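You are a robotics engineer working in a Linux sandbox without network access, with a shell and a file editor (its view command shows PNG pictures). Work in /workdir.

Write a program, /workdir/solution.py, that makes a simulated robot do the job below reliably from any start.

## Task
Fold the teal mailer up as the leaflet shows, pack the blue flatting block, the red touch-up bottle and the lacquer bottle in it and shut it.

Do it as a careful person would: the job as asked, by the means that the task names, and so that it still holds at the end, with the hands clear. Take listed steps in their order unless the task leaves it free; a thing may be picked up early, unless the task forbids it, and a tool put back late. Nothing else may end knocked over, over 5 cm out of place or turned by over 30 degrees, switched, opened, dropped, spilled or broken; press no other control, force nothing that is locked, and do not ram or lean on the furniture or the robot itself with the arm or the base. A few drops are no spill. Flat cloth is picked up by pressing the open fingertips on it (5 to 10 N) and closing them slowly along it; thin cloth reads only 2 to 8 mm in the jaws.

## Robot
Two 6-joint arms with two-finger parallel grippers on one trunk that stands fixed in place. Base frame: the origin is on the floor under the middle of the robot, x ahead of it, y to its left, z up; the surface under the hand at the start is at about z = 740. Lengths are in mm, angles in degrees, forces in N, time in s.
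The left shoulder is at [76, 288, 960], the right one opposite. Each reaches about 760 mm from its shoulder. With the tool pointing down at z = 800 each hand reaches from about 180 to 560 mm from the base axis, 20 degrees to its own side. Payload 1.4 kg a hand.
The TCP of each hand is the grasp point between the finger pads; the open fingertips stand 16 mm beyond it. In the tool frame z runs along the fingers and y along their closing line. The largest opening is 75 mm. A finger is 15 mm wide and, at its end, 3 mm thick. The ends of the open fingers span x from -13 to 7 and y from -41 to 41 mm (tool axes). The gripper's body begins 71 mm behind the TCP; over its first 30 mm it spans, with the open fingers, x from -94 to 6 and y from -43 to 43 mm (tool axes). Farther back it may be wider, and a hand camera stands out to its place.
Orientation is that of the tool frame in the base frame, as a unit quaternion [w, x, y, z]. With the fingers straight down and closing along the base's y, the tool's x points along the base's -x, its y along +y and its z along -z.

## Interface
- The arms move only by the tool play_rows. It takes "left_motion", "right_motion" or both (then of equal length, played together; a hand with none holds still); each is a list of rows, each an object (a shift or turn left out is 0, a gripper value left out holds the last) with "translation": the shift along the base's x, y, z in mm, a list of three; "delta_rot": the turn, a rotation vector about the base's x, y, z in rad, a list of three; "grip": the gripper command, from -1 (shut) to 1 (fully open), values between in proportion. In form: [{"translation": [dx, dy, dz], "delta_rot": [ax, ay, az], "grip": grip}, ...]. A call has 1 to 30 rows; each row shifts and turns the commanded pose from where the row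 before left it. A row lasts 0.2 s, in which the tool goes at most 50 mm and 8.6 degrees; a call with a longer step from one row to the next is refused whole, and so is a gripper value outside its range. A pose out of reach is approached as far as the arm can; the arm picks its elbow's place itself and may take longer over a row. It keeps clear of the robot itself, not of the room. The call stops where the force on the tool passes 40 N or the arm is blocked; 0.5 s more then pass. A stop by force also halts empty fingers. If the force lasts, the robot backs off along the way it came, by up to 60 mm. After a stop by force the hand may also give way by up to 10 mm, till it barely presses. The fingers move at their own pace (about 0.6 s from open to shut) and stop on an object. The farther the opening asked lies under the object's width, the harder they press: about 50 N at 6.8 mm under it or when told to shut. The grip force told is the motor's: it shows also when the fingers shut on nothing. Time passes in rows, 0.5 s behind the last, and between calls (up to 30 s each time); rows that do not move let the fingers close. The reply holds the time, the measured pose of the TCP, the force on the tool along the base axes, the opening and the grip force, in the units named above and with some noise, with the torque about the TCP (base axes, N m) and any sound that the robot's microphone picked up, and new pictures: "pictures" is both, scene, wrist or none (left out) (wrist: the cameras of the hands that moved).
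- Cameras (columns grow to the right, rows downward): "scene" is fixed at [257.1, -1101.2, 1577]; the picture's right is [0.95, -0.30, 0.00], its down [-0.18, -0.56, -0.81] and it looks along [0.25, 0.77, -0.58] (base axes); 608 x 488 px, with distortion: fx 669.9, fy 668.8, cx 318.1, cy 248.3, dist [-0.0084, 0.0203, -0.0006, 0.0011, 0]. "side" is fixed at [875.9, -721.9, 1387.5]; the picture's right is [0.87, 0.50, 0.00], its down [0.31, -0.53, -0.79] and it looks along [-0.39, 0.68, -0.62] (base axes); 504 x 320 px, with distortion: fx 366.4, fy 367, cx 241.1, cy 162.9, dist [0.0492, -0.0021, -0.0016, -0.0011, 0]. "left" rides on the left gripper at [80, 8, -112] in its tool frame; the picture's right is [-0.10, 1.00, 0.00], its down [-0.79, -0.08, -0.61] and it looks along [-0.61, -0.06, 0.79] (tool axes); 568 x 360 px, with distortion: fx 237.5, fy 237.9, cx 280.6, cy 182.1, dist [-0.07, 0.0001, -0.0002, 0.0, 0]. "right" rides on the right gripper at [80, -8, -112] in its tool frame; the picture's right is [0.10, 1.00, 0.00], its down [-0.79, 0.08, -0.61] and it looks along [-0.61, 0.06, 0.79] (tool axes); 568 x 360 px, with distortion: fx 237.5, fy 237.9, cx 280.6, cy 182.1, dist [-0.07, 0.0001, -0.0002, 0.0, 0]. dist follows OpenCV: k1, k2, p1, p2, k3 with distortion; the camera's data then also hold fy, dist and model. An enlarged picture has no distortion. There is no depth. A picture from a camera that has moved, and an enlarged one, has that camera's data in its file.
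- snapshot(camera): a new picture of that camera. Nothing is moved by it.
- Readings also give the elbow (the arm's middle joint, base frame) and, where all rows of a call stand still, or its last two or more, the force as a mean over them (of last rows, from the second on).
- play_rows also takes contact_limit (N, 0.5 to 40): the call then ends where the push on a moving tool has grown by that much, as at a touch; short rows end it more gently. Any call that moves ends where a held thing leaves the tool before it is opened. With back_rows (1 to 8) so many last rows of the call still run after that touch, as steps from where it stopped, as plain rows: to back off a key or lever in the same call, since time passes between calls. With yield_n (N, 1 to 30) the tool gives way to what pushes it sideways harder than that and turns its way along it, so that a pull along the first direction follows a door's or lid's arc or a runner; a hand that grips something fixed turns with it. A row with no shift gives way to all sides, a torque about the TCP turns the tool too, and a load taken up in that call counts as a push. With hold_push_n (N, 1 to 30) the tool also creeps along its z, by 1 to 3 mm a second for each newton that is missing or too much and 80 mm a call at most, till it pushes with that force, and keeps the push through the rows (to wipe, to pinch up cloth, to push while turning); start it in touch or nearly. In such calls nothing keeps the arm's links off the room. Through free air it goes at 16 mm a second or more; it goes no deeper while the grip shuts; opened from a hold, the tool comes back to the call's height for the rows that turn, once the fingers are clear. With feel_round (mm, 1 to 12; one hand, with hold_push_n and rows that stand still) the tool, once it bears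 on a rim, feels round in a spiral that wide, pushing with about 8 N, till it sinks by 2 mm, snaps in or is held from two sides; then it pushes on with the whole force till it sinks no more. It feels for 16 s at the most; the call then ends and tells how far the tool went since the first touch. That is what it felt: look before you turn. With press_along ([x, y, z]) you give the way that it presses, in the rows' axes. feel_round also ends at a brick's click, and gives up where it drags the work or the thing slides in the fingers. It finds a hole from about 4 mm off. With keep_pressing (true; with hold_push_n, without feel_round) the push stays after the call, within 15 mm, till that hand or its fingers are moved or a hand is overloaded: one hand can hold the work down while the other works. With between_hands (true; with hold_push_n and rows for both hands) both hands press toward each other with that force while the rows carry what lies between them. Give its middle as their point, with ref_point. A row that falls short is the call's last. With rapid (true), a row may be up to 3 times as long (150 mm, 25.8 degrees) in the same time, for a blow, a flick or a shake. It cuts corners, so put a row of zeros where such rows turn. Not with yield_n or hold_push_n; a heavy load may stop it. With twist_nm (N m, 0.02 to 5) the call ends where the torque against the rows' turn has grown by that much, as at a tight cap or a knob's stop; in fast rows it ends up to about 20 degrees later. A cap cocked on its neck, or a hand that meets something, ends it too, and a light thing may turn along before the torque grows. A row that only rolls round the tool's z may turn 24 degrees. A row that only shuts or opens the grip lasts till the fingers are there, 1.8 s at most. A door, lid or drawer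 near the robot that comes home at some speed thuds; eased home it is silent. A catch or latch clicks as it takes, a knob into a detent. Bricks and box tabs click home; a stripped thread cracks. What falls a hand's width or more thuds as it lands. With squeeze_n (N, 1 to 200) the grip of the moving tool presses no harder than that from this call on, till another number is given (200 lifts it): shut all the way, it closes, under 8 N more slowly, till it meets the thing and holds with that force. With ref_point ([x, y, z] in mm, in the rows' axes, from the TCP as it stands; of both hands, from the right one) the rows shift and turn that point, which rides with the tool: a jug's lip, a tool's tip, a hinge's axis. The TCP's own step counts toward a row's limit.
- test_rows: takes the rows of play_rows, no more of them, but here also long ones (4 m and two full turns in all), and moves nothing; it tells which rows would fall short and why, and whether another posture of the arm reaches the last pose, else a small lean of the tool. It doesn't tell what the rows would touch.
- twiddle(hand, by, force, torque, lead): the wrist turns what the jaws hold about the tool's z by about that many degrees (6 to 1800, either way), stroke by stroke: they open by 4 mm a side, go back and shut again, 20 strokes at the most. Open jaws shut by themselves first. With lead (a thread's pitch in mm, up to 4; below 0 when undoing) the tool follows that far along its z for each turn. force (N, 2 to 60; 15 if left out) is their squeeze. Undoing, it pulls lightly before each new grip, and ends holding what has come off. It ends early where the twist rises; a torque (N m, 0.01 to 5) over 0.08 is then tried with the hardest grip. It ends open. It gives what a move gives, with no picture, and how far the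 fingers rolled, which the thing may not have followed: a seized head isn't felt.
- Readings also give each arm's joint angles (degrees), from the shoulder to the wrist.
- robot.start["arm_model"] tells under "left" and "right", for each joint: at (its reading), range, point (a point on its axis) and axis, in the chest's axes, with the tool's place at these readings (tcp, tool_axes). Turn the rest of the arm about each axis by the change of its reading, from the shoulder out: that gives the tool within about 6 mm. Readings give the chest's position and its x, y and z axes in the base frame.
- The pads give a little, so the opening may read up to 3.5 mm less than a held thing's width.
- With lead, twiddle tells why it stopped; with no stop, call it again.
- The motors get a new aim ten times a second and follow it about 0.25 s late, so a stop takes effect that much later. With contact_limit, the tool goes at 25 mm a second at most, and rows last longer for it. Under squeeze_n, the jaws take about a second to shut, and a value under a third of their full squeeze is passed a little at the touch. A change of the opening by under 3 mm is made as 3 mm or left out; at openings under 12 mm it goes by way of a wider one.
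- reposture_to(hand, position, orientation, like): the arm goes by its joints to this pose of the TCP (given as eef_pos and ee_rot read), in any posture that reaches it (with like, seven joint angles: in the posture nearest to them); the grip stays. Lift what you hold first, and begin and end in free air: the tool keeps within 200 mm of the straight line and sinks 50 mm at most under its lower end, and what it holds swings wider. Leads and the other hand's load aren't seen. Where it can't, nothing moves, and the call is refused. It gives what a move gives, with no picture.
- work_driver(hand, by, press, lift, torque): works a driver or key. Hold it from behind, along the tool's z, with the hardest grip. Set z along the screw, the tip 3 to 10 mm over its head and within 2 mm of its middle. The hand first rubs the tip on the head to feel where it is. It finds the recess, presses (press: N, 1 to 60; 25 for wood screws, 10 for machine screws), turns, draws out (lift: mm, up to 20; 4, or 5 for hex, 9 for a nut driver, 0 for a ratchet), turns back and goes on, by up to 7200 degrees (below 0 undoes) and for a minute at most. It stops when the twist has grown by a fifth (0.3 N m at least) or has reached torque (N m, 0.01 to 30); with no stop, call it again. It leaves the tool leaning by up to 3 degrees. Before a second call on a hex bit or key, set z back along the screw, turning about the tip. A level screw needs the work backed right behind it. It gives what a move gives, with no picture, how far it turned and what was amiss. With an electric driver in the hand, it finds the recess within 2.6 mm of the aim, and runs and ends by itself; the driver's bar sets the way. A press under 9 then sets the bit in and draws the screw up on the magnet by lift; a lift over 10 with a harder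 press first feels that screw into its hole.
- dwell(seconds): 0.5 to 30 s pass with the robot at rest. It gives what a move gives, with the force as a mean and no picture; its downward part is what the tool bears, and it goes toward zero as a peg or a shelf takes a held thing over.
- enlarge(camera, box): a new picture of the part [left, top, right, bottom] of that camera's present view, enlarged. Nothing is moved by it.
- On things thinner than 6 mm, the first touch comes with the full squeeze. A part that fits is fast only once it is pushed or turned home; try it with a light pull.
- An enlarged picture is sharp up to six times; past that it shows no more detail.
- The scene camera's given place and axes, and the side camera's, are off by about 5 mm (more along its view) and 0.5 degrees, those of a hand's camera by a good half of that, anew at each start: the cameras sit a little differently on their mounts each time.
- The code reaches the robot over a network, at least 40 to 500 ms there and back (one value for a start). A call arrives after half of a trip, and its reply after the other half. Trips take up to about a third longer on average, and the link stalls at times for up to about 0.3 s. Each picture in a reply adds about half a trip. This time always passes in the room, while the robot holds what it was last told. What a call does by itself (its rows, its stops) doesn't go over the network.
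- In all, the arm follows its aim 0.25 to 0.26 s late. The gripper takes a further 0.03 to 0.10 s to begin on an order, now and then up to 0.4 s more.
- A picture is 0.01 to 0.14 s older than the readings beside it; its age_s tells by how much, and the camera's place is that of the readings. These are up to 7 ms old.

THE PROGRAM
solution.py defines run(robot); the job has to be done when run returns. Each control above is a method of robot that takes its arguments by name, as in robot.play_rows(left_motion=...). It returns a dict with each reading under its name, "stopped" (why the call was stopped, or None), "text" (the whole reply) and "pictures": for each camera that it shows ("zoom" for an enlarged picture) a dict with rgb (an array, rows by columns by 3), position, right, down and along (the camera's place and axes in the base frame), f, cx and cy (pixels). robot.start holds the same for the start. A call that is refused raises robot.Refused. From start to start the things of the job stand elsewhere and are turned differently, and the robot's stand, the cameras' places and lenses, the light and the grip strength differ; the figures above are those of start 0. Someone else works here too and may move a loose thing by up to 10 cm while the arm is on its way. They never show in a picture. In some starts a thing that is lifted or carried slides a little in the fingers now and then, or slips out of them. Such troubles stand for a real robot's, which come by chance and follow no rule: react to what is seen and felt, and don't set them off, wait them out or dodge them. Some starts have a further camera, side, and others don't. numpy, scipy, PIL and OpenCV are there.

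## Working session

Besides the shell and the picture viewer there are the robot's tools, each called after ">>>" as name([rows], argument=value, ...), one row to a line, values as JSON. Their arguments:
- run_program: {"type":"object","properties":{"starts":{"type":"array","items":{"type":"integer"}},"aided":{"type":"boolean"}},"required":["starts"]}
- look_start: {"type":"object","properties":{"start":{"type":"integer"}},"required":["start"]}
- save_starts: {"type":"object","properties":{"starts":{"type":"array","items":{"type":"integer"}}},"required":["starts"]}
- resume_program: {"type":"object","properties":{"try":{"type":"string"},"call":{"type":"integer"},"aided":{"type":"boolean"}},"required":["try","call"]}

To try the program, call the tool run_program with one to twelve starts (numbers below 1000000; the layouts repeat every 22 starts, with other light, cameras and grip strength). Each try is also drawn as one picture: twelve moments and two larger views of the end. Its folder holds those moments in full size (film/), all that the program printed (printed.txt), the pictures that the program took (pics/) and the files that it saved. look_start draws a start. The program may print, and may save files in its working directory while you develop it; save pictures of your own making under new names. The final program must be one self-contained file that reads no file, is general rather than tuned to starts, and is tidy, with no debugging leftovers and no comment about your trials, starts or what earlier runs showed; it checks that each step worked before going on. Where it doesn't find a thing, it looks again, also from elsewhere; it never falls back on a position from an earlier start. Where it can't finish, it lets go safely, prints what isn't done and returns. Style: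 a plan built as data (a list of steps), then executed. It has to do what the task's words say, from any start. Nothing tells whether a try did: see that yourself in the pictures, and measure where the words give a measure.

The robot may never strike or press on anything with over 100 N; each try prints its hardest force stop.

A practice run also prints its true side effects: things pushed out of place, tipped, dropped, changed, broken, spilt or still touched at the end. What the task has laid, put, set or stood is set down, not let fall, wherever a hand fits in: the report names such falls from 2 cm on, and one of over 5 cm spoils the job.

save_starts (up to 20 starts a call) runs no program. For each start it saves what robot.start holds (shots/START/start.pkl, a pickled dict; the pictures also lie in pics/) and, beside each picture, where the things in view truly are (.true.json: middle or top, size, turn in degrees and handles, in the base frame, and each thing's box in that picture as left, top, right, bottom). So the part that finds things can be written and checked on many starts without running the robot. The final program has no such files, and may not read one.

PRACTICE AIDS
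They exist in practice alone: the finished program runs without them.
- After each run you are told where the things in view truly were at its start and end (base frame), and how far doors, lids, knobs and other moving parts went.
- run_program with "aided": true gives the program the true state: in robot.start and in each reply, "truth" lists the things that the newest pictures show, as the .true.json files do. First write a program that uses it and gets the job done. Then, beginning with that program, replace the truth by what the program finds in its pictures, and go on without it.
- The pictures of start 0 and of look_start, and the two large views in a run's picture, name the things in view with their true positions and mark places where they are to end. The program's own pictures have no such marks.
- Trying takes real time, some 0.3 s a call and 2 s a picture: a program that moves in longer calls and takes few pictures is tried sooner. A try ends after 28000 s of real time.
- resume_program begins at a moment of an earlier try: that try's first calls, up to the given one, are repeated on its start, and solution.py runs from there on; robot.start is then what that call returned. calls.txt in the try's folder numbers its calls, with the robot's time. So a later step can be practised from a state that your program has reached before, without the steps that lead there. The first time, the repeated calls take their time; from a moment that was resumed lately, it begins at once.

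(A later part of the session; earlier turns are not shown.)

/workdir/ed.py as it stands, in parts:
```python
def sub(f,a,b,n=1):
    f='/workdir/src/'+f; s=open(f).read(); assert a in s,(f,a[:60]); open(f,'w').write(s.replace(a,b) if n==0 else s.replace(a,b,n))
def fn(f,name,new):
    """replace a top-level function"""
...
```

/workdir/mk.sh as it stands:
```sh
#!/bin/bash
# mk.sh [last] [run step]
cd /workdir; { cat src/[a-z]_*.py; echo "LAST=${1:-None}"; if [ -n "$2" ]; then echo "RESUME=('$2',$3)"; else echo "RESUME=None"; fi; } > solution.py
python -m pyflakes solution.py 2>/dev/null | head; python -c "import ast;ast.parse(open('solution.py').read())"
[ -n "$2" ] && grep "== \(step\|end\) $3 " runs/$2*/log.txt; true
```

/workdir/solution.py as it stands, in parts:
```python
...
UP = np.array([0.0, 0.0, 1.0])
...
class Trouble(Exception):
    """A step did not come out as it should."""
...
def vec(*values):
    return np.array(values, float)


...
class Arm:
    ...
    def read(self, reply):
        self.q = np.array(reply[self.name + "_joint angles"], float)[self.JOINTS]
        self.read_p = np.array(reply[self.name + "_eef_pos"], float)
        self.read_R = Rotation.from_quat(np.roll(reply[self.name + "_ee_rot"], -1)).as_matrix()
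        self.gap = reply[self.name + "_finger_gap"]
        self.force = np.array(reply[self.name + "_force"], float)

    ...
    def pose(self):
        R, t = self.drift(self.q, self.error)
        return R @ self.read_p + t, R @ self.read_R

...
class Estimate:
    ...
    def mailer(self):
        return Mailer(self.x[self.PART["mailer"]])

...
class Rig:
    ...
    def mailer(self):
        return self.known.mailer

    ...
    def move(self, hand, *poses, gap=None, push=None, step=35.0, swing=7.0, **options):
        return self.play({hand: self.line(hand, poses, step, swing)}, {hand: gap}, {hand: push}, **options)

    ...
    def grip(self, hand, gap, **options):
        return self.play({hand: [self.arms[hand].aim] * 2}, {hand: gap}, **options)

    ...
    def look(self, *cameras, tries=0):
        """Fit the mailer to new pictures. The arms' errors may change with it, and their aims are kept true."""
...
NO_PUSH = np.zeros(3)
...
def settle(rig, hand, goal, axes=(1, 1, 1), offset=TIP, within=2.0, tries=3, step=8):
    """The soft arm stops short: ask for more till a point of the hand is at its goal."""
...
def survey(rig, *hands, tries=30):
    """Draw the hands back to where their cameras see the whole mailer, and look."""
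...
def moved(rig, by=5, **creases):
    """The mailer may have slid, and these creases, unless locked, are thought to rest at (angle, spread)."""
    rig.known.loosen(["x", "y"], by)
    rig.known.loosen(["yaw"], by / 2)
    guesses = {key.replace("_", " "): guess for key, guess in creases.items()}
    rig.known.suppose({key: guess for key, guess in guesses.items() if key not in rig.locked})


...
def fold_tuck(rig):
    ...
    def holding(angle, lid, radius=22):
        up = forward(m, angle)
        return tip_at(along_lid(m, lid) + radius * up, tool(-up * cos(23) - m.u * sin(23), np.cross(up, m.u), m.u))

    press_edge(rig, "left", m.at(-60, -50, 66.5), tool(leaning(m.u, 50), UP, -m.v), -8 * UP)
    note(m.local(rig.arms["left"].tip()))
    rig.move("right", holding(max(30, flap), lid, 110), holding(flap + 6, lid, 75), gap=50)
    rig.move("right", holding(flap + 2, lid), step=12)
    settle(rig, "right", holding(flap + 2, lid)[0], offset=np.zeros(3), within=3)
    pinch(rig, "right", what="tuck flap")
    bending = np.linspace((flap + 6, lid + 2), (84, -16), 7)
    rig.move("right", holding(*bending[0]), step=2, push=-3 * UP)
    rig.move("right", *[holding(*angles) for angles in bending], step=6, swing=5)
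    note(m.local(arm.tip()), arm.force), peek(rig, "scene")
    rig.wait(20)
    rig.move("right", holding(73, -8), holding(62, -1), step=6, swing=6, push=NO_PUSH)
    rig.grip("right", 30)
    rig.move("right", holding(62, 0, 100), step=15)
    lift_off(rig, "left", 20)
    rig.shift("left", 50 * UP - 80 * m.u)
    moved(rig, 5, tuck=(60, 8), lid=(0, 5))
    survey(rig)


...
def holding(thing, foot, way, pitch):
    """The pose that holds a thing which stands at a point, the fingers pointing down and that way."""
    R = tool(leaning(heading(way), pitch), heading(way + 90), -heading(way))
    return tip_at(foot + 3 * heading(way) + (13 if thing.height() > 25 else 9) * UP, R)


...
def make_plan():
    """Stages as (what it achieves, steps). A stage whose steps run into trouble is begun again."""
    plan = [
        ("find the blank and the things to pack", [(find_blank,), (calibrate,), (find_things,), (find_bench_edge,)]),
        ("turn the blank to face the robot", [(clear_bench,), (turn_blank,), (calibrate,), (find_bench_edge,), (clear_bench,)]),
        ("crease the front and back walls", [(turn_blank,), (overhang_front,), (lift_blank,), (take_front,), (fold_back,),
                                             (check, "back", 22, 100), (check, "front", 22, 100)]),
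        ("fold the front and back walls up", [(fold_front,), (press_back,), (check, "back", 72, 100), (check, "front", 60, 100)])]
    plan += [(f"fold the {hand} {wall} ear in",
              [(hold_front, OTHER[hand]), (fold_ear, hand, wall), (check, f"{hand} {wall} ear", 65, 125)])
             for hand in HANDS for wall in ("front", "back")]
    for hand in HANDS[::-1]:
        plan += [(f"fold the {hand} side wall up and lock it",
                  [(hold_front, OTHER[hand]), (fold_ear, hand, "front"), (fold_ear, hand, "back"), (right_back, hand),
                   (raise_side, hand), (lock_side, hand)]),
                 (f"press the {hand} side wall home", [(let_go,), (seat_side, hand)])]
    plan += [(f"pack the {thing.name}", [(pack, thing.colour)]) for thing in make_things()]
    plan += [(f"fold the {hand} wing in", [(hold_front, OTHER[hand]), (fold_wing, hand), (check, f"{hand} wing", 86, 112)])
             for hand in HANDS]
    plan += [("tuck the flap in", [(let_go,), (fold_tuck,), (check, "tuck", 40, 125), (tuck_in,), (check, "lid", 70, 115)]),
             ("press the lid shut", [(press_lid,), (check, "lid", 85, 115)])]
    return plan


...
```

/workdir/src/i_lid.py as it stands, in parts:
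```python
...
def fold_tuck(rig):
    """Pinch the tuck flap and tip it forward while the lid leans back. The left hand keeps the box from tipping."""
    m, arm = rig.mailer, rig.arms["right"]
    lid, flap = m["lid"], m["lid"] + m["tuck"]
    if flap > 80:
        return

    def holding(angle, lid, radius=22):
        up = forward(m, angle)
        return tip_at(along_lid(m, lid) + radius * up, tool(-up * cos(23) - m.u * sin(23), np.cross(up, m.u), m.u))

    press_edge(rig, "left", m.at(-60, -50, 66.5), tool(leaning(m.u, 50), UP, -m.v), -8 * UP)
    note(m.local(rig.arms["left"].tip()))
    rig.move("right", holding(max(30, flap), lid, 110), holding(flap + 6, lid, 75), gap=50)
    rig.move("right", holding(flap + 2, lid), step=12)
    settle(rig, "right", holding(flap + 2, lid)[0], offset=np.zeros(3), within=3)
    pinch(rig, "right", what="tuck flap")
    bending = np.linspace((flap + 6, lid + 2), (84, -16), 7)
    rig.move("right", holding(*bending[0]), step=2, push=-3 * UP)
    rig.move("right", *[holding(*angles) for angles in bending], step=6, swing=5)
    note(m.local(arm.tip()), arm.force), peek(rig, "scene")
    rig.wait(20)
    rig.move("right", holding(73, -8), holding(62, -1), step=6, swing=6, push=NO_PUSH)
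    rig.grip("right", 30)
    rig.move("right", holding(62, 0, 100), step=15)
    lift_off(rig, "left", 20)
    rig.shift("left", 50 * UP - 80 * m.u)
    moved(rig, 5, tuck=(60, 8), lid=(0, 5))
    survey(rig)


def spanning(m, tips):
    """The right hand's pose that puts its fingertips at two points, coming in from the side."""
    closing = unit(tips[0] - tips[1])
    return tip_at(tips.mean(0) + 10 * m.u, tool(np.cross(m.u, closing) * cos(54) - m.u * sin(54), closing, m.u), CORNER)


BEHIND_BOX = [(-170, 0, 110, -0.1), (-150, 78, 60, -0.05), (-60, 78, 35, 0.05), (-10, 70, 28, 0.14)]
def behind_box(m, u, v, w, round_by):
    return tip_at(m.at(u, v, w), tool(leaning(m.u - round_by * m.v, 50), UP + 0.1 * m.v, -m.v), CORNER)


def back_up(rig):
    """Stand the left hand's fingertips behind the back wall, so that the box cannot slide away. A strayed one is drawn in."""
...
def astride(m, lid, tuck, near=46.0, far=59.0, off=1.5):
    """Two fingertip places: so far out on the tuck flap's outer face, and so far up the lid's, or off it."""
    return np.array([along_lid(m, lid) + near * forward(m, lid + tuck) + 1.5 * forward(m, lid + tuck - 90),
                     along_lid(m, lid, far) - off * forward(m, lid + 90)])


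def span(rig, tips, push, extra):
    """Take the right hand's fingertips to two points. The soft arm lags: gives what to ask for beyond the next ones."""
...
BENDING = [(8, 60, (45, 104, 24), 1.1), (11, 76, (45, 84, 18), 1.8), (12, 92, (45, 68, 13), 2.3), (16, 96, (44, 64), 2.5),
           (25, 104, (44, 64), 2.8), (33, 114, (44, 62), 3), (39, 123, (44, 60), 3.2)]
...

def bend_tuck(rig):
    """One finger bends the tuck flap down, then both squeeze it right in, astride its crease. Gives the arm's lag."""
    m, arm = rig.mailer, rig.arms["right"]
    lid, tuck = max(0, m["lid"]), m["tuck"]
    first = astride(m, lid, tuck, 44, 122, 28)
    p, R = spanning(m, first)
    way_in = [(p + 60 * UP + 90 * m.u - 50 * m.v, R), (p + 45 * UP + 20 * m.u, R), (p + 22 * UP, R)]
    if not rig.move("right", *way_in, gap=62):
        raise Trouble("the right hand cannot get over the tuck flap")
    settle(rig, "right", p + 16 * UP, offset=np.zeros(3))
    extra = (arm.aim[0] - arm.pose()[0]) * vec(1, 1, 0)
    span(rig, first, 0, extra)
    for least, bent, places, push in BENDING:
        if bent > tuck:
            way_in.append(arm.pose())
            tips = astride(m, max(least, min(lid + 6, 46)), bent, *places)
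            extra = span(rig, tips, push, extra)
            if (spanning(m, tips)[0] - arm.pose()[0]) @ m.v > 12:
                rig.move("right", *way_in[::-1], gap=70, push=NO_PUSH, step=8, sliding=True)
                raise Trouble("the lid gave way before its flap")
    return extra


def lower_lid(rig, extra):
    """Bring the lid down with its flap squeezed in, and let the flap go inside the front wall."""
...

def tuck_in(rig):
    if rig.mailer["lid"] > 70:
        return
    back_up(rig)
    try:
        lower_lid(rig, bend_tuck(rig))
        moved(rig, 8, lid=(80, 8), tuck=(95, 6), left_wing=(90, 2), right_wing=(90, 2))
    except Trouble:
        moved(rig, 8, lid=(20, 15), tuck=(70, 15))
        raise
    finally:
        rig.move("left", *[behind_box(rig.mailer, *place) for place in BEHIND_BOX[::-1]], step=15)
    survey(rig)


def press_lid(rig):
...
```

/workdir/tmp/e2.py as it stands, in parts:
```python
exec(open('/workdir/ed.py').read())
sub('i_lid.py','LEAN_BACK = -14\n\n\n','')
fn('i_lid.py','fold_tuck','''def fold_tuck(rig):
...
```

```bash
cd /workdir && ./mk.sh None 093 17 >/dev/null; python - <<'EOF'
s=open('/workdir/solution.py').read()
s=s.replace('(84, -16), 7)','WEAK.pop(0) if WEAK else (84, -16), 7)').replace('rig.move("right", holding(73, -8), holding(62, -1), step=6, swing=6, push=NO_PUSH)','rig.move("right", holding(min(73, bending[-1][0]-10), -2), holding(bending[-1][0]-25, -1), step=6, swing=6, push=NO_PUSH)').replace('(check, "tuck", 40, 125)','(check, "tuck", 20, 125)')
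s+='\nWEAK=[(72, 6)]\n'
open('/workdir/solution.py','w').write(s)
EOF
```

```text
(no output)
```

>>> resume_program(try="093_start45", call=602, aided=true)

```text
start 45: the program ran to its end; ended at 1304 s after 171 calls; force stops 0; side effects: none; picture: runs/096_start45/film.png
truly, at the start (base frame, mm): teal mailer middle [477.0, 5.0, 741.0], turned -141.0 degrees; blue flatting block middle [521.0, -408.0, 750.0], turned 161.0 degrees; teal mailer inside top [480.0, 2.0, 743.0], turned -141.0 degrees; red touch-up bottle middle [383.0, 147.0, 760.0], turned 161.0 degrees; lacquer bottle middle [496.0, 266.0, 760.0], turned -123.0 degrees; teal mailer right inner wall middle [331.0, -115.0, 741.0], turned to -0.0 degrees (shut 90.0, open 0.0); teal mailer right wall top middle [358.0, -93.0, 741.0], turned to -0.0 degrees (shut 90.0, open 0.0); teal mailer right back ear middle [448.0, -123.0, 741.0], turned to 0.0 degrees (shut 90.0, open 0.0); teal mailer right outer wall middle [386.0, -70.0, 741.0], turned to -0.0 degrees (shut 90.0, open 0.0); teal mailer right front ear middle [346.0, 1.0, 741.0], turned to -0.0 degrees (shut 90.0, open 0.0); teal mailer front wall middle [426.0, 68.0, 741.0], turned to 0.0 degrees (shut 90.0, open 0.0); teal mailer right lid wing middle [503.0, -182.0, 741.0], turned to 0.0 degrees (shut 90.0, open 0.0); teal mailer left front ear middle [507.0, 133.0, 741.0], turned to -0.0 degrees (shut 90.0, open 0.0); teal mailer back wall middle [529.0, -58.0, 741.0], turned to -0.0 degrees (shut 90.0, open 0.0); teal mailer lid middle [580.0, -120.0, 741.0], turned to -0.0 degrees (shut 90.0, open 0.0); teal mailer left outer wall middle [569.0, 80.0, 741.0], turned to -0.0 degrees (shut 90.0, open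 0.0)
truly, at the end (base frame, mm): teal mailer middle [411.0, -12.0, 741.0], turned -87.0 degrees; blue flatting block middle [402.0, -44.0, 753.0], turned -177.0 degrees; teal mailer inside top [415.0, -12.0, 743.0], turned -87.0 degrees; red touch-up bottle middle [426.0, 29.0, 763.0], turned -166.0 degrees; lacquer bottle middle [390.0, 19.0, 763.0], turned -120.0 degrees; teal mailer right lid wing middle [412.0, -86.0, 818.0], turned to 91.1 degrees (shut 90.0, open 0.0); teal mailer right wall top middle [416.0, -95.0, 806.0], turned to 91.9 degrees (shut 90.0, open 0.0); teal mailer right outer wall middle [416.0, -98.0, 774.0], turned to 89.6 degrees (shut 90.0, open 0.0); teal mailer left wall top middle [407.0, 71.0, 807.0], turned to 89.7 degrees (shut 90.0, open 0.0); teal mailer left lid wing middle [404.0, 63.0, 818.0], turned to 88.9 degrees (shut 90.0, open 0.0); teal mailer tuck flap middle [358.0, -15.0, 858.0], turned to 54.3 degrees (shut 90.0, open 0.0); teal mailer left outer wall middle [407.0, 74.0, 774.0], turned to 89.6 degrees (shut 90.0, open 0.0); teal mailer left inner wall middle [407.0, 67.0, 775.0], turned to 89.6 degrees (shut 90.0, open 0.0); teal mailer lid middle [422.0, -11.0, 836.0], turned to 50.1 degrees (shut 90.0, open 0.0); teal mailer front wall middle [362.0, -15.0, 774.0], turned to 90.1 degrees (shut 90.0, open 0.0); teal mailer back wall middle [460.0, -9.0, 774.0], turned to 90.9 degrees (shut 90.0, open 0.0)
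truly, parts that move: teal mailer right inner wall turns from 90 (shut) to 0 (open) degrees: -0 at the start, -0 to 87.5 on the way, 87.5 at the end; teal mailer right wall top turns from 90 (shut) to 0 (open) degrees: -0 at the start, -0 to 93.1 on the way, 91.9 at the end; teal mailer right back ear turns from 90 (shut) to 0 (open) degrees: 0 at the start, 0 to 0 on the way, 0 at the end; teal mailer right outer wall turns from 90 (shut) to 0 (open) degrees: -0 at the start, -0 to 89.6 on the way, 89.6 at the end; teal mailer right front ear turns from 90 (shut) to 0 (open) degrees: -0 at the start, -0 to -0 on the way, -0 at the end; teal mailer front wall turns from 90 (shut) to 0 (open) degrees: 0 at the start, 0 to 90.3 on the way, 90.1 at the end; teal mailer right lid wing turns from 90 (shut) to 0 (open) degrees: 0 at the start, 0 to 91.6 on the way, 91.1 at the end; teal mailer left front ear turns from 90 (shut) to 0 (open) degrees: -0 at the start, -0 to -0 on the way, -0 at the end
Could not tuck the flap in: the mailer is not where it should be
Could not tuck the flap in: the mailer is not where it should be
Could not tuck the flap in: the mailer is not where it should be
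```

```bash
cd /workdir && awk '/== step 17/,0' runs/096_start45/log.txt | sed -E 's/ t0 LW=[0-9]+//; s/ RW=[0-9]+//g' | ./sq 170 | head -90
```

```text
== step 17 tuck the flap in call 602
-- let_go [] 602
look 609 [0.72 0.73 0.55] [407.8 -0.3 -93.5] LW=89 | true [408.0, 2.0, 741.0] y-93.0 t0 LW=89
-- fold_tuck [] 609
[-61.9 -48.3 64.7]
pinch 2.1
[ -8.2 14.5 165.8] [-1.7 1. 2.6]
peek 620 [409.0, 2.0, 741.0] y-92.0 t0 LW=89 lid=11 tuck=60
look 631 [0.74 0.76 0.60] [407.8 -1.3 -92.6] lid=4 tuck=34 LW=89 | true [408.0, 1.0, 741.0] y-92.0 t0 LW=89 lid=2 tuck=34
-- tuck_in [] 631
[-11.3 52.4 29.1]
look 637 [0.76 0.33] [410.3 -1.3 -93.8] lid=4 tuck=34 LW=89 | true [408.0, 1.0, 741.0] y-92.0 t0 LW=89 lid=2
lag [-0.1 -0.8 -4.5] [-1. 2.6 0. ] 52.1 52.3
peek 641 [408.0, 1.0, 741.0] y-92.0 t0 LW=89 lid=2 tuck=34
lag [ 0.5 -4. -3.9] [-1. 2.6 0. ] 64.8 63.9
peek 643 [408.0, 1.0, 742.0] y-92.0 t0 LW=89 lid=12 tuck=44
! moved 644 blue fl [401.0 -29.0 753.0] [399.0 -28.0 758.0] 7
! moved 644 red tou [426.0 37.0 763.0] [423.0 38.0 770.0] 7
! moved 644 lacquer [393.0 32.0 763.0] [390.0 32.0 767.0] 7
lag [ 1.3 -2.1 -4.5] [-0.7 0.2 -2.3] 64.8 65.5
peek 645 [407.0, 1.0, 747.0] y-92.0 t7 LW=89 lid=19 tuck=40
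lag [-0.1 -0.8 0.3] [ 0.1 -1.1 -5. ] 65.1 63.8
peek 647 [408.0, 1.0, 745.0] y-92.0 t4 LW=89 lid=33 tuck=34
lag [-2.8 -1.5 2.7] [ 0. -1.6 -4.8] 52.8 53.1
peek 649 [408.0, 1.0, 742.0] y-92.0 t1 LW=89 lid=40 tuck=34
lag [-3.4 3.9 9.9] [-1.7 -2.5 -3.2] 49.7 49.4
peek 651 [408.0, 1.0, 743.0] y-92.0 t2 LW=89 lid=56 tuck=34
lag [-3.4 4.9 7.1] [-3.7 -0.1 2.7] 46.5 45.3
peek 653 [408.0, 1.0, 741.0] y-92.0 t0 LW=89 lid=66 tuck=34
lag [-2.8 7.6 7.1] [-5.7 2.8 6.9] 40.6 41.0
peek 655 [408.0, 1.0, 741.0] y-92.0 t0 LW=89 lid=73 tuck=34
FAILED 658 [tuck_in lower_lid _dev_look look] Trouble('the mailer is not where it should be') 
! moved 665 blue fl [401.0 -28.0 753.0] [389.0 -27.0 753.0] 0
! moved 665 red tou [425.0 38.0 763.0] [418.0 39.0 763.0] 0
! moved 665 lacquer [392.0 32.0 763.0] [382.0 33.0 763.0] 0
! moved 666 blue fl [389.0 -27.0 753.0] [375.0 -39.0 753.0] 0
! moved 666 red tou [418.0 39.0 763.0] [404.0 28.0 763.0] 0
! moved 666 lacquer [382.0 33.0 763.0] [369.0 22.0 763.0] 0
look 672 [0.90 0.85 0.54] [383.3 -11.4 -93.1] lid=47 tuck=31 LW=89 | true [384.0, -8.0, 741.0] y-93.0 t0 LW=89 lid=44 tuck=34
-- let_go [] 672
-- fold_tuck [] 672
[-62.2 -51.2 62.9]
# 677 right hand out of reach, approached as far as the arm can: row 12 (row 12: the arm would meet the robot's body; short by 5.0 mm and 2.0 degrees)
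pinch 2.1
# 681 right hand out of reach, approached as far as the arm can: row 4 (row 4: the arm would meet the robot's body; short by 4.0 mm and 1.0 degrees)
[ -7.2 50.4 163.7] [-2.6 -2.2 1.9]
peek 683 [390.0, -10.0, 742.0] y-95.0 t1 LW=89 lid=-6 tuck=93
look 695 [0.82 0.79 0.59] [390.1 -11. -95.2] lid=4 tuck=57 LW=89 | true [390.0, -9.0, 741.0] y-95.0 t0 LW=89 lid=6 tuck=55
-- tuck_in [] 695
[-10. 51. 28.6]
look 701 [0.79 0.34] [390.9 -11.3 -96. ] lid=4 tuck=57 LW=89 | true [390.0, -9.0, 741.0] y-95.0 t0 LW=89 lid=6
lag [-0.5 -0.4 -3. ] [0.4 0.3 0. ] 65.1 64.1
peek 705 [390.0, -9.0, 741.0] y-95.0 t0 LW=89 lid=6 tuck=55
lag [-1.5 0.5 2.4] [0.4 0.3 0. ] 65.1 63.9
peek 707 [390.0, -9.0, 741.0] y-95.0 t0 LW=89 lid=16 tuck=55
lag [-1.8 0.8 2.1] [-0.5 0.6 1.4] 65.1 65.5
peek 709 [390.0, -9.0, 741.0] y-95.0 t0 LW=89 lid=24 tuck=55
lag [-1.4 1. 0.7] [-1.5 1.1 2.7] 65.1 63.8
peek 711 [390.0, -9.0, 741.0] y-95.0 t0 LW=89 lid=32 tuck=55
lag [-1. 0.7 0.5] [-2.4 1.7 3.1] 53.2 53.1
peek 713 [390.0, -9.0, 741.0] y-95.0 t0 LW=89 lid=38 tuck=55
lag [-0.8 7.2 5.1] [-3. 2.1 3.4] 50.4 49.4
peek 715 [390.0, -9.0, 741.0] y-95.0 t0 LW=89 lid=54 tuck=55
lag [-2.3 9.3 8. ] [-3.5 6.4 6.5] 44.4 45.3
peek 717 [391.0, -9.0, 741.0] y-95.0 t0 LW=89 lid=67 tuck=55
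lag [-1.4 12.3 9.9] [-4.8 12. 11.2] 41.6 41.0
peek 719 [393.0, -9.0, 741.0] y-94.0 t0 LW=89 lid=76 tuck=55
! moved 722 blue fl [384.0 -39.0 753.0] [390.0 -40.0 753.0] 0
! moved 722 lacquer [379.0 22.0 763.0] [384.0 22.0 763.0] 0
FAILED 722 [tuck_in lower_lid _dev_look look] Trouble('the mailer is not where it should be') 
! moved 728 blue fl [391.0 -40.0 753.0] [399.0 -41.0 753.0] 0
! moved 728 red tou [419.0 28.0 763.0] [427.0 28.0 763.0] 0
! moved 728 lacquer [384.0 22.0 763.0] [392.0 22.0 763.0] 0
! moved 729 blue fl [399.0 -41.0 753.0] [387.0 -42.0 753.0] 0
! moved 729 red tou [427.0 28.0 763.0] [421.0 25.0 763.0] 0
! moved 729 lacquer [392.0 22.0 763.0] [385.0 20.0 763.0] 0
look 736 [0.91 0.79 0.56] [398.4 -16.3 -94.8] lid=48 tuck=55 LW=89 | true [399.0, -13.0, 741.0] y-95.0 t0 LW=89 lid=45 tuck=54
-- let_go [] 736
-- fold_tuck [] 736
-- tuck_in [] 736
[-10.4 50.4 29.7]
look 742 [0.80 0.21] [400.1 -16. -96.1] lid=48 tuck=56 LW=89 | true [399.0, -13.0, 741.0] y-95.0 t0 LW=89 lid=45
lag [ 2.9 -2.3 -2.8] [-2.2 -0.6 0. ] 62.6 63.5
peek 746 [399.0, -13.0, 741.0] y-95.0 t0 LW=89 lid=48 tuck=56
lag [-1. 3.9 7.2] [-2.2 -0.6 0. ] 62.6 63.9
peek 748 [399.0, -13.0, 741.0] y-95.0 t0 LW=89 lid=52 tuck=56
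lag [-1. 3.4 2.8] [-2.9 1.8 4.3] 65.5 65.5
peek 750 [399.0, -13.0, 741.0] y-95.0 t0 LW=89 lid=57 tuck=56
lag [-1.7 5.5 5.6] [-3.5 3.8 6. ] 65.5 63.8
peek 752 [399.0, -13.0, 741.0] y-95.0 t0 LW=89 lid=66 tuck=56
```

```bash
cd /workdir && cat > tmp/e3.py <<'EOF'
exec(open('/workdir/ed.py').read())
sub('i_lid.py','''    """Pinch the tuck flap and tip it forward while the lid leans back. The left hand keeps the box from tipping."""
    m, arm = rig.mailer, rig.arms["right"]
    lid, flap = m["lid"], m["lid"] + m["tuck"]
    if flap > 80:
        return
''','''    """Pinch the tuck flap and tip it forward while the lid leans back. The left hand keeps the box from tipping.

    A flap that was bent before and would not go in is bent further.
    """
    m, arm = rig.mailer, rig.arms["right"]
    lid, flap = m["lid"], m["lid"] + m["tuck"]
    back, released = (-25, 63) if m["tuck"] < 20 else (-55, 78)
    if flap > 84:
        return
''')
sub('i_lid.py','(84, -16), 7)','(84, back), 8)')
sub('i_lid.py','''    rig.move("right", holding(73, -8), holding(62, -1), step=6, swing=6, push=NO_PUSH)
    rig.grip("right", 30)
    rig.move("right", holding(62, 0, 100), step=15)
''','''    rig.move("right", *[holding(released, share * back) for share in (0.5, 0.2, -0.25, 0)], step=6, swing=6, push=NO_PUSH)
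    rig.grip("right", 30)
    rig.move("right", holding(released, 0, 45), holding(released - 15, 0, 100), step=15)
''')
sub('i_lid.py','moved(rig, 5, tuck=(60, 8), lid=(0, 5))','moved(rig, 5, tuck=(released, 10), lid=(0, 6))')
fn('i_lid.py','bend_tuck','''def bend_tuck(rig):
    """One finger bends the tuck flap down, then both squeeze it right in, astride its crease. Gives the arm's lag."""
    m, arm = rig.mailer, rig.arms["right"]
    lid, tuck = m["lid"], m["tuck"]
    first = astride(m, lid, tuck, 44, 122, 28)
    p, R = spanning(m, first)
    way_in = [(p + 60 * UP + 90 * m.u - 50 * m.v, R), (p + 45 * UP + 20 * m.u, R), (p + 22 * UP, R)]
    if not rig.move("right", *way_in, gap=62):
        raise Trouble("the right hand cannot get over the tuck flap")
    settle(rig, "right", p + 16 * UP, offset=np.zeros(3))
    extra = (arm.aim[0] - arm.pose()[0]) * vec(1, 1, 0)
    span(rig, first, 0, extra)
    for least, bent, places, push in BENDING:
        if bent > tuck + 3:
            way_in.append(arm.pose())
            extra = span(rig, astride(m, max(least, min(lid + 6, 46)), bent, *places), push, extra)
        if bent == 92:
            moved(rig, 2, lid=(max(14, lid), 8), tuck=(86, 12))
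            rig.look("right", "scene", tries=30)
            if rig.mailer["tuck"] < 72:
                rig.move("right", *way_in[::-1], gap=70, push=NO_PUSH, step=8, sliding=True)
                raise Trouble("the lid gave way before its flap")
    return extra
''')
fn('i_lid.py','tuck_in','''def tuck_in(rig):
    if rig.mailer["lid"] > 70:
        return
    back_up(rig)
    m = rig.mailer
    try:
        lower_lid(rig, bend_tuck(rig))
        moved(rig, 8, lid=(80, 8), tuck=(95, 6), left_wing=(90, 2), right_wing=(90, 2))
    except Trouble:
        moved(rig, 8, lid=(15, 15), tuck=(65, 15))
        raise
    finally:
        rig.move("left", *[behind_box(m, *place) for place in BEHIND_BOX[::-1]], step=15)
    survey(rig)
''')
EOF
python tmp/e3.py; ./mk.sh None 093 17 >/dev/null; python - <<'EOF'
s=open('/workdir/solution.py').read()
s=s.replace('back, released = (-25, 63) if','back, released = (12, 38) if').replace('(check, "tuck", 40, 125)','(check, "tuck", 20, 125)')
open('/workdir/solution.py','w').write(s)
EOF
cat > lg <<'EOF'
#!/bin/bash
# lg run_start : short lid log
awk '/== step 17/,0' runs/$1/log.txt | grep -v '! moved' | sed -E 's/ LW=[0-9]+//g; s/ RW=[0-9]+//g; s/\.0([],])/\1/g; s/ t0//; s/ (back|front|[LR](BE|FE|I|O|T))=[0-9]+//g' | awk '/^lag/{l=$0; sub(/\] \[.*/,"]",l); next} {print l, $0; l=""}' | cut -c1-170 | head -${2:-70}
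EOF
chmod +x lg
```

```text
(no output)
```

>>> resume_program(try="093_start45", call=602, aided=true)

```text
start 45: the program ran to its end; ended at 1254 s after 144 calls; force stops 0; side effects: none; picture: runs/097_start45/film.png
truly, at the start (base frame, mm): teal mailer middle [477.0, 5.0, 741.0], turned -141.0 degrees; blue flatting block middle [521.0, -408.0, 750.0], turned 161.0 degrees; teal mailer inside top [480.0, 2.0, 743.0], turned -141.0 degrees; red touch-up bottle middle [383.0, 147.0, 760.0], turned 161.0 degrees; lacquer bottle middle [496.0, 266.0, 760.0], turned -123.0 degrees; teal mailer right inner wall middle [331.0, -115.0, 741.0], turned to -0.0 degrees (shut 90.0, open 0.0); teal mailer right wall top middle [358.0, -93.0, 741.0], turned to -0.0 degrees (shut 90.0, open 0.0); teal mailer right back ear middle [448.0, -123.0, 741.0], turned to 0.0 degrees (shut 90.0, open 0.0); teal mailer right outer wall middle [386.0, -70.0, 741.0], turned to -0.0 degrees (shut 90.0, open 0.0); teal mailer right front ear middle [346.0, 1.0, 741.0], turned to -0.0 degrees (shut 90.0, open 0.0); teal mailer front wall middle [426.0, 68.0, 741.0], turned to 0.0 degrees (shut 90.0, open 0.0); teal mailer right lid wing middle [503.0, -182.0, 741.0], turned to 0.0 degrees (shut 90.0, open 0.0); teal mailer left front ear middle [507.0, 133.0, 741.0], turned to -0.0 degrees (shut 90.0, open 0.0); teal mailer back wall middle [529.0, -58.0, 741.0], turned to -0.0 degrees (shut 90.0, open 0.0); teal mailer lid middle [580.0, -120.0, 741.0], turned to -0.0 degrees (shut 90.0, open 0.0); teal mailer left outer wall middle [569.0, 80.0, 741.0], turned to -0.0 degrees (shut 90.0, open 0.0)
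truly, at the end (base frame, mm): teal mailer middle [395.0, -16.0, 741.0], turned -94.0 degrees; blue flatting block middle [382.0, -47.0, 753.0], turned 175.0 degrees; teal mailer inside top [399.0, -17.0, 743.0], turned -94.0 degrees; red touch-up bottle middle [414.0, 20.0, 763.0], turned -175.0 degrees; lacquer bottle middle [379.0, 16.0, 763.0], turned -128.0 degrees; teal mailer right lid wing middle [386.0, -90.0, 820.0], turned to 91.2 degrees (shut 90.0, open 0.0); teal mailer right wall top middle [389.0, -99.0, 806.0], turned to 92.4 degrees (shut 90.0, open 0.0); teal mailer right outer wall middle [389.0, -102.0, 774.0], turned to 89.6 degrees (shut 90.0, open 0.0); teal mailer right inner wall middle [389.0, -95.0, 775.0], turned to 86.9 degrees (shut 90.0, open 0.0); teal mailer left lid wing middle [397.0, 59.0, 820.0], turned to 88.7 degrees (shut 90.0, open 0.0); teal mailer left wall top middle [401.0, 66.0, 807.0], turned to 90.0 degrees (shut 90.0, open 0.0); teal mailer tuck flap middle [343.0, -13.0, 872.0], turned to 38.1 degrees (shut 90.0, open 0.0); teal mailer left outer wall middle [401.0, 69.0, 774.0], turned to 89.6 degrees (shut 90.0, open 0.0); teal mailer left inner wall middle [400.0, 62.0, 775.0], turned to 89.4 degrees (shut 90.0, open 0.0); teal mailer lid middle [407.0, -17.0, 838.0], turned to 47.0 degrees (shut 90.0, open 0.0); teal mailer front wall middle [346.0, -13.0, 774.0], turned to 90.1 degrees (shut 90.0, open 0.0)
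truly, parts that move: teal mailer right inner wall turns from 90 (shut) to 0 (open) degrees: -0 at the start, -0 to 86.9 on the way, 86.9 at the end; teal mailer right wall top turns from 90 (shut) to 0 (open) degrees: -0 at the start, -0 to 93.1 on the way, 92.4 at the end; teal mailer right back ear turns from 90 (shut) to 0 (open) degrees: 0 at the start, 0 to 0 on the way, 0 at the end; teal mailer right outer wall turns from 90 (shut) to 0 (open) degrees: -0 at the start, -0 to 89.6 on the way, 89.6 at the end; teal mailer right front ear turns from 90 (shut) to 0 (open) degrees: -0 at the start, -0 to -0 on the way, -0 at the end; teal mailer front wall turns from 90 (shut) to 0 (open) degrees: 0 at the start, 0 to 90.3 on the way, 90.1 at the end; teal mailer right lid wing turns from 90 (shut) to 0 (open) degrees: 0 at the start, 0 to 91.6 on the way, 91.2 at the end; teal mailer left front ear turns from 90 (shut) to 0 (open) degrees: -0 at the start, -0 to -0 on the way, -0 at the end
Could not tuck the flap in: the mailer is not where it should be
Could not tuck the flap in: the lid gave way before its flap
Could not tuck the flap in: the mailer is not where it should be
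```

```bash
cd /workdir && ./lg 097_start45
```

```text
 == step 17 tuck the flap in call 602
 -- let_go [] 602
 look 609 [0.73 0.73 0.55] [407.8 -0.3 740. -0. 0. -93.5] | true [408, 2, 741] y-93.0
 -- fold_tuck [] 609
 [-60.9 -49.6 64.8]
 pinch 2.1
 [ -9.1 4. 160.2] [0.6 1.9 2.2]
 peek 620 [409, 2, 741] y-91.0 lid=14 tuck=68
 look 631 [0.71 0.74 0.62] [407.9 -1.6 740. 0. 0. -92.5] lid=4 tuck=34 | true [408, 1, 741] y-92.0 lid=3 tuck=34
 -- tuck_in [] 631
 [-11.3 51. 28.5]
 look 637 [0.76 0.32] [410.2 -1.6 740. 0. 0. -93.7] lid=4 tuck=34 | true [408, 1, 741] y-92.0 lid=3
lag [-1. -0.3 -5.5] peek 641 [408, 1, 741] y-92.0 lid=3 tuck=34
lag [-0.9 -4.3 -2. ] peek 643 [408, 1, 742] y-92.0 lid=12 tuck=48
lag [ 0.9 -0.3 -5. ] peek 645 [408, 1, 741] y-92.0 lid=18 tuck=51
lag [-0.1 3.2 -0.5] peek 647 [408, 1, 741] y-92.0 lid=32 tuck=50
 look 649 [0.42 0.30] [408.2 -1.6 740. 0. 0. -93.1] lid=27 tuck=86 | true [408, 1, 741] y-92.0 lid=32 tuck=49
lag [-0.7 -0.4 0.8] peek 651 [408, 1, 741] y-92.0 lid=39 tuck=41
lag [-3.5 7.9 9.1] peek 653 [408, 1, 741] y-92.0 lid=57 tuck=40
lag [-2.3 12.2 9.9] peek 655 [409, 1, 741] y-92.0 lid=68 tuck=40
lag [-1.8 14.3 12.6] peek 657 [411, 0, 741] y-91.0 lid=77 tuck=40
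 FAILED 660 [tuck_in lower_lid _dev_look look] Trouble('the mailer is not where it should be') 
 look 674 [0.92 0.79 0.53] [408.2 -10.9 740. -0. 0. -93.4] lid=49 tuck=39 | true [408, -8, 741] y-94.0 lid=47 tuck=38
 -- let_go [] 674
 -- fold_tuck [] 674
 -- tuck_in [] 674
 [-9.6 51.5 29.5]
 look 680 [0.82 0.22] [410.3 -10.4 740. -0. 0. -94.8] lid=50 tuck=39 | true [408, -8, 741] y-94.0 lid=47
lag [ 2.3 0.5 -5.5] peek 684 [408, -8, 741] y-94.0 lid=48 tuck=39
lag [-0.5 3.7 1.8] peek 686 [409, -8, 741] y-93.0 lid=55 tuck=40
lag [-2.8 5.2 4.4] peek 688 [409, -8, 741] y-93.0 lid=62 tuck=40
lag [-2.3 4.3 4.1] peek 690 [409, -8, 741] y-93.0 lid=69 tuck=40
 look 692 [0.00 0.27] [406.3 -10.4 740. 0. 0. -93.9] lid=69 tuck=39 | true [409, -8, 741] y-93.0 lid=69 tuck=40
 FAILED 694 [tuck_in bend_tuck] Trouble('the lid gave way before its flap') 
 look 706 [0.91 0.76 0.54] [409.3 -11.1 740. -0. 0. -93.5] lid=49 tuck=38 | true [409, -8, 741] y-93.0 lid=47 tuck=39
 -- let_go [] 706
 -- fold_tuck [] 706
 -- tuck_in [] 706
 [-11.2 51. 29.6]
 look 712 [0.80 0.23] [411.1 -10.5 740. -0. 0. -94.4] lid=49 tuck=39 | true [409, -8, 741] y-93.0 lid=47
lag [ 1. -0.2 -5.4] peek 717 [410, -8, 741] y-94.0 lid=47 tuck=39
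lag [-1.1 3.8 2. ] peek 719 [410, -8, 741] y-94.0 lid=55 tuck=40
lag [-1.7 4.1 3.6] peek 721 [410, -8, 741] y-94.0 lid=62 tuck=40
lag [-2.4 4.3 4.5] peek 723 [410, -8, 741] y-94.0 lid=69 tuck=40
 look 725 [0.00 0.22] [394.2 -9.4 740. -0. 0. -93.2] lid=63 tuck=73 | true [410, -8, 741] y-94.0 lid=69 tuck=40
lag [-2.1 2.9 1.4] peek 727 [410, -8, 741] y-94.0 lid=69 tuck=40
lag [-1.6 1.8 3.5] peek 729 [410, -8, 741] y-94.0 lid=74 tuck=39
lag [-1.3 6.6 5.1] peek 731 [411, -8, 741] y-93.0 lid=78 tuck=39
lag [-1.1 -0.2 1.1] peek 733 [411, -8, 741] y-93.0 lid=76 tuck=38
 FAILED 736 [tuck_in lower_lid _dev_look look] Trouble('the mailer is not where it should be') 
```

```bash
cd /workdir && cat > tmp/e4.py <<'EOF'
exec(open('/workdir/ed.py').read())
sub('i_lid.py','''        if bent > tuck + 3:
            way_in.append(arm.pose())
            extra = span(rig, astride(m, max(least, min(lid + 6, 46)), bent, *places), push, extra)
        if bent == 92:
            moved(rig, 2, lid=(max(14, lid), 8), tuck=(86, 12))
            rig.look("right", "scene", tries=30)
            if rig.mailer["tuck"] < 72:
''','''        leaning_to = max(least, min(lid + 6, 46))
        if bent > tuck + 3:
            way_in.append(arm.pose())
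            extra = span(rig, astride(m, leaning_to, bent, *places), push, extra)
        if bent == 96:
            moved(rig, 1, lid=(leaning_to + 3, 10), tuck=(90, 12))
            rig.look("right", "scene", tries=30)
            if rig.mailer["lid"] > leaning_to + 9:
''')
EOF
python tmp/e4.py; ./mk.sh None 093 17 >/dev/null; python - <<'EOF'
s=open('/workdir/solution.py').read()
s=s.replace('back, released = (-25, 63) if','back, released = (12, 38) if').replace('(check, "tuck", 40, 125)','(check, "tuck", 20, 125)')
open('/workdir/solution.py','w').write(s)
EOF
```

```text
(no output)
```

>>> resume_program(try="093_start45", call=602, aided=true)

```text
start 45: the program ran to its end; ended at 1467 s after 229 calls; force stops 0; side effects: none; picture: runs/098_start45/film.png
truly, at the start (base frame, mm): teal mailer middle [477.0, 5.0, 741.0], turned -141.0 degrees; blue flatting block middle [521.0, -408.0, 750.0], turned 161.0 degrees; teal mailer inside top [480.0, 2.0, 743.0], turned -141.0 degrees; red touch-up bottle middle [383.0, 147.0, 760.0], turned 161.0 degrees; lacquer bottle middle [496.0, 266.0, 760.0], turned -123.0 degrees; teal mailer right inner wall middle [331.0, -115.0, 741.0], turned to -0.0 degrees (shut 90.0, open 0.0); teal mailer right wall top middle [358.0, -93.0, 741.0], turned to -0.0 degrees (shut 90.0, open 0.0); teal mailer right back ear middle [448.0, -123.0, 741.0], turned to 0.0 degrees (shut 90.0, open 0.0); teal mailer right outer wall middle [386.0, -70.0, 741.0], turned to -0.0 degrees (shut 90.0, open 0.0); teal mailer right front ear middle [346.0, 1.0, 741.0], turned to -0.0 degrees (shut 90.0, open 0.0); teal mailer front wall middle [426.0, 68.0, 741.0], turned to 0.0 degrees (shut 90.0, open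 0.0); teal mailer right lid wing middle [503.0, -182.0, 741.0], turned to 0.0 degrees (shut 90.0, open 0.0); teal mailer left front ear middle [507.0, 133.0, 741.0], turned to -0.0 degrees (shut 90.0, open 0.0); teal mailer back wall middle [529.0, -58.0, 741.0], turned to -0.0 degrees (shut 90.0, open 0.0); teal mailer lid middle [580.0, -120.0, 741.0], turned to -0.0 degrees (shut 90.0, open 0.0); teal mailer left outer wall middle [569.0, 80.0, 741.0], turned to -0.0 degrees (shut 90.0, open 0.0)
truly, at the end (base frame, mm): teal mailer middle [346.0, -18.0, 741.0], turned -104.0 degrees; blue flatting block middle [343.0, -51.0, 753.0], turned 165.0 degrees; teal mailer inside top [350.0, -19.0, 743.0], turned -104.0 degrees; red touch-up bottle middle [384.0, 11.0, 763.0], turned 174.0 degrees; lacquer bottle middle [349.0, 12.0, 763.0], turned -136.0 degrees; teal mailer right wall top middle [326.0, -99.0, 806.0], turned to 91.8 degrees (shut 90.0, open 0.0); teal mailer right outer wall middle [325.0, -102.0, 774.0], turned to 89.6 degrees (shut 90.0, open 0.0); teal mailer right lid wing middle [330.0, -91.0, 781.0], turned to 91.1 degrees (shut 90.0, open 0.0); teal mailer right inner wall middle [327.0, -95.0, 775.0], turned to 87.6 degrees (shut 90.0, open 0.0); teal mailer left wall top middle [366.0, 62.0, 807.0], turned to 89.6 degrees (shut 90.0, open 0.0); teal mailer left outer wall middle [367.0, 65.0, 774.0], turned to 89.6 degrees (shut 90.0, open 0.0); teal mailer left inner wall middle [365.0, 58.0, 775.0], turned to 89.7 degrees (shut 90.0, open 0.0); teal mailer left lid wing middle [366.0, 54.0, 781.0], turned to 89.1 degrees (shut 90.0, open 0.0); teal mailer lid middle [346.0, -18.0, 804.0], turned to 91.5 degrees (shut 90.0, open 0.0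); teal mailer back wall middle [393.0, -30.0, 774.0], turned to 91.2 degrees (shut 90.0, open 0.0); teal mailer tuck flap middle [301.0, -7.0, 773.0], turned to 88.1 degrees (shut 90.0, open 0.0)
truly, parts that move: teal mailer right inner wall turns from 90 (shut) to 0 (open) degrees: -0 at the start, -0 to 87.6 on the way, 87.6 at the end; teal mailer right wall top turns from 90 (shut) to 0 (open) degrees: -0 at the start, -0 to 93.1 on the way, 91.8 at the end; teal mailer right back ear turns from 90 (shut) to 0 (open) degrees: 0 at the start, 0 to 0 on the way, 0 at the end; teal mailer right outer wall turns from 90 (shut) to 0 (open) degrees: -0 at the start, -0 to 89.6 on the way, 89.6 at the end; teal mailer right front ear turns from 90 (shut) to 0 (open) degrees: -0 at the start, -0 to -0 on the way, -0 at the end; teal mailer front wall turns from 90 (shut) to 0 (open) degrees: 0 at the start, 0 to 90.5 on the way, 89.2 at the end; teal mailer right lid wing turns from 90 (shut) to 0 (open) degrees: 0 at the start, 0 to 91.6 on the way, 91.1 at the end; teal mailer left front ear turns from 90 (shut) to 0 (open) degrees: -0 at the start, -0 to 89.4 on the way, 89.4 at the end
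Could not tuck the flap in: the lid gave way before its flap
Could not tuck the flap in: the lid stands at 16 degrees
```

```bash
cd /workdir && ./lg 098_start45
```

```text
 == step 17 tuck the flap in call 602
 -- let_go [] 602
 look 609 [0.74 0.73 0.56] [407.6 -0.4 740. -0. 0. -93.5] | true [408, 2, 741] y-93.0
 -- fold_tuck [] 609
 [-61.4 -47.3 64.8]
 pinch 2.1
 [ -8.6 4.2 160.4] [-0.2 0.3 3. ]
 peek 622 [408, 1, 741] y-92.0 lid=14 tuck=69
 look 633 [0.73 0.74 0.61] [407.1 -1.7 740. -0. 0. -92.7] lid=3 tuck=36 | true [407, 1, 741] y-92.0 lid=2 tuck=35
 -- tuck_in [] 633
 [-11.3 52.2 30.1]
 look 640 [0.75 0.32] [409.6 -1.6 740. 0. 0. -93.9] lid=3 tuck=36 | true [407, 1, 741] y-92.0 lid=2
lag [-1.2 -0.4 -6.4] peek 644 [407, 1, 741] y-92.0 lid=2 tuck=35
lag [-0.4 -1.9 -1.4] peek 646 [407, 1, 741] y-92.0 lid=12 tuck=49
lag [ 1.1 -1.4 -5.6] peek 648 [407, 1, 741] y-92.0 lid=17 tuck=53
lag [-0.3 2.1 -1.6] peek 650 [407, 1, 741] y-92.0 lid=30 tuck=50
lag [-1. -0.5 -0.3] peek 652 [407, 1, 741] y-92.0 lid=38 tuck=42
 look 654 [0.52 0.26] [406.6 -1.5 740. 0. 0. -92.6] lid=33 tuck=86 | true [407, 1, 741] y-92.0 lid=38 tuck=42
 FAILED 656 [tuck_in bend_tuck] Trouble('the lid gave way before its flap') 
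 look 668 [0.86 0.89 0.52] [406.9 -1.9 740. 0. 0. -92.9] lid=22 tuck=40 | true [407, 1, 741] y-92.0 lid=20 tuck=40
 -- let_go [] 668
 -- fold_tuck [] 668
 [-61.6 -47.5 64.6]
 pinch 2.1
 [ -4.9 102.8 132.2] [-0.3 -2. 4. ]
 peek 680 [414, 1, 741] y-95.0 lid=-44 tuck=133
 look 691 [0.70 0.79 0.61] [414.6 -1.7 740. 0. 0. -94.7] lid=2 tuck=77 | true [415, 1, 741] y-95.0 tuck=74
 -- tuck_in [] 691
 [-10.9 50.6 26.4]
 look 698 [0.81 0.32] [416.6 -3.1 740. 0. 0. -96.3] lid=2 tuck=77 | true [415, 1, 741] y-95.0
lag [ 0. -0.5 -5. ] peek 702 [415, 1, 741] y-95.0 tuck=74
lag [-2.8 0.5 7. ] peek 704 [404, 1, 741] y-95.0 lid=-8 tuck=98
lag [-4. -4.5 3.5] peek 706 [382, 2, 745] y-95.0 t4 lid=-13 tuck=108
 look 708 [0.27 0.21] [388.1 -5.6 740. 0. 0. -93. ] lid=-13 tuck=112 | true [382, 2, 745] y-95.0 t4 lid=-13 tuck=108
lag [-2.1 -0.8 -2.9] peek 710 [382, 2, 741] y-94.0 lid=-10 tuck=111
lag [ 1.3 -5.1 -7.8] peek 712 [383, 5, 742] y-94.0 lid=-4 tuck=121
lag [ 2.4 -8.5 -12. ] peek 714 [383, 6, 741] y-94.0 tuck=130
 look 716 [0.28 0.28] [382.3 2.2 740. 0. 0. -93.3] tuck=128 | true [383, 6, 741] y-94.0 tuck=130
lag [2.3 8.3 2.6] peek 718 [384, 8, 741] y-95.0 lid=21 tuck=125
lag [2. 6.1 2.9] peek 720 [384, 8, 742] y-95.0 lid=34 tuck=126
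 look 722 [0.00 0.24] [383.4 5.5 740. 0. 0. -94. ] lid=40 tuck=128 | true [384, 8, 742] y-95.0 lid=34 tuck=126
lag [ 1.1 2.1 -0.2] peek 724 [385, 8, 741] y-95.0 lid=41 tuck=120
lag [ 0.8 0.4 -1.5] peek 726 [389, 8, 742] y-95.0 lid=46 tuck=115
lag [ 6.2 -26.3 -25.3] peek 728 [391, 13, 741] y-97.0 lid=27 tuck=107
lag [ 9.4 -41.7 -27.3] peek 730 [380, 18, 746] y-94.0 t5 lid=20 tuck=87
lag [ 9.8 -50.2 -32.2] peek 732 [381, 19, 752] y-94.0 t12 lid=25 tuck=87
 # 734 stopped in row 8 (right hand): the held thing left the tool; the commanded pose is now the measured one
 look 741 [0.84 0.86 0.57] [ 352.3 -24.9 740. 0. 0. -100.5] lid=16 tuck=67 | true [353, -22, 741] y-100.0 lid=16 tuck=65
 FAILED 741 [check] Trouble('the lid stands at 16 degrees') 
 look 751 [0.73 0.91 0.54] [ 352. -24.8 740. 0. 0. -100.9] lid=16 tuck=67 | true [353, -22, 741] y-100.0 lid=16 tuck=65
 -- let_go [] 751
 -- fold_tuck [] 751
 [-61.4 -48.1 64.9]
 # 756 right hand out of reach, approached as far as the arm can: row 13 (row 13: the arm would meet the robot's body; short by 14.0 mm and 2.0 degrees)
 pinch 2.1
 # 759 right hand out of reach, approached as far as the arm can: row 3 (row 3: joint 4 at its end (1 is at the shoulder); short by 7.0 mm and 2.0 degrees)
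 [ -5. 105.9 132.8] [-2.5 -3.3 2.9]
 peek 761 [354, -21, 742] y-104.0 t1 lid=-44 tuck=132
 look 773 [0.71 0.81 0.60] [ 355.4 -22.5 740. 0. 0. -102.7] lid=2 tuck=75 | true [357, -20, 741] y-103.0 tuck=72
 -- tuck_in [] 773
 [-9.8 51.1 28.8]
 look 779 [0.81 0.36] [ 356.2 -22.7 740. 0. 0. -103.4] lid=2 tuck=75 | true [356, -20, 741] y-103.0
lag [ 0.2 -1.4 -2.1] peek 783 [356, -20, 741] y-103.0 lid=2 tuck=74
lag [-3.8 2.1 6.3] peek 785 [356, -20, 741] y-103.0 lid=6 tuck=102
lag [-2.4 -3.7 0.2] peek 787 [355, -19, 741] y-103.0 lid=9 tuck=104
 look 789 [0.51 0.35] [ 354.7 -22.5 740. 0. 0. -103.3] lid=10 tuck=36 | true [355, -19, 741] y-103.0 lid=9 tuck=104
lag [-2.1 0.4 2.9] peek 791 [355, -19, 741] y-103.0 lid=23 tuck=110
lag [-1. 3. 2.9] peek 793 [350, -18, 741] y-103.0 lid=30 tuck=123
lag [-0.1 2.3 1.1] peek 795 [349, -18, 741] y-104.0 lid=33 tuck=132
 look 797 [0.27 0.34] [ 348.1 -20.2 740. 0. 0. -103.6] lid=34 tuck=128 | true [349, -18, 741] y-104.0 lid=33 tuck=132
```

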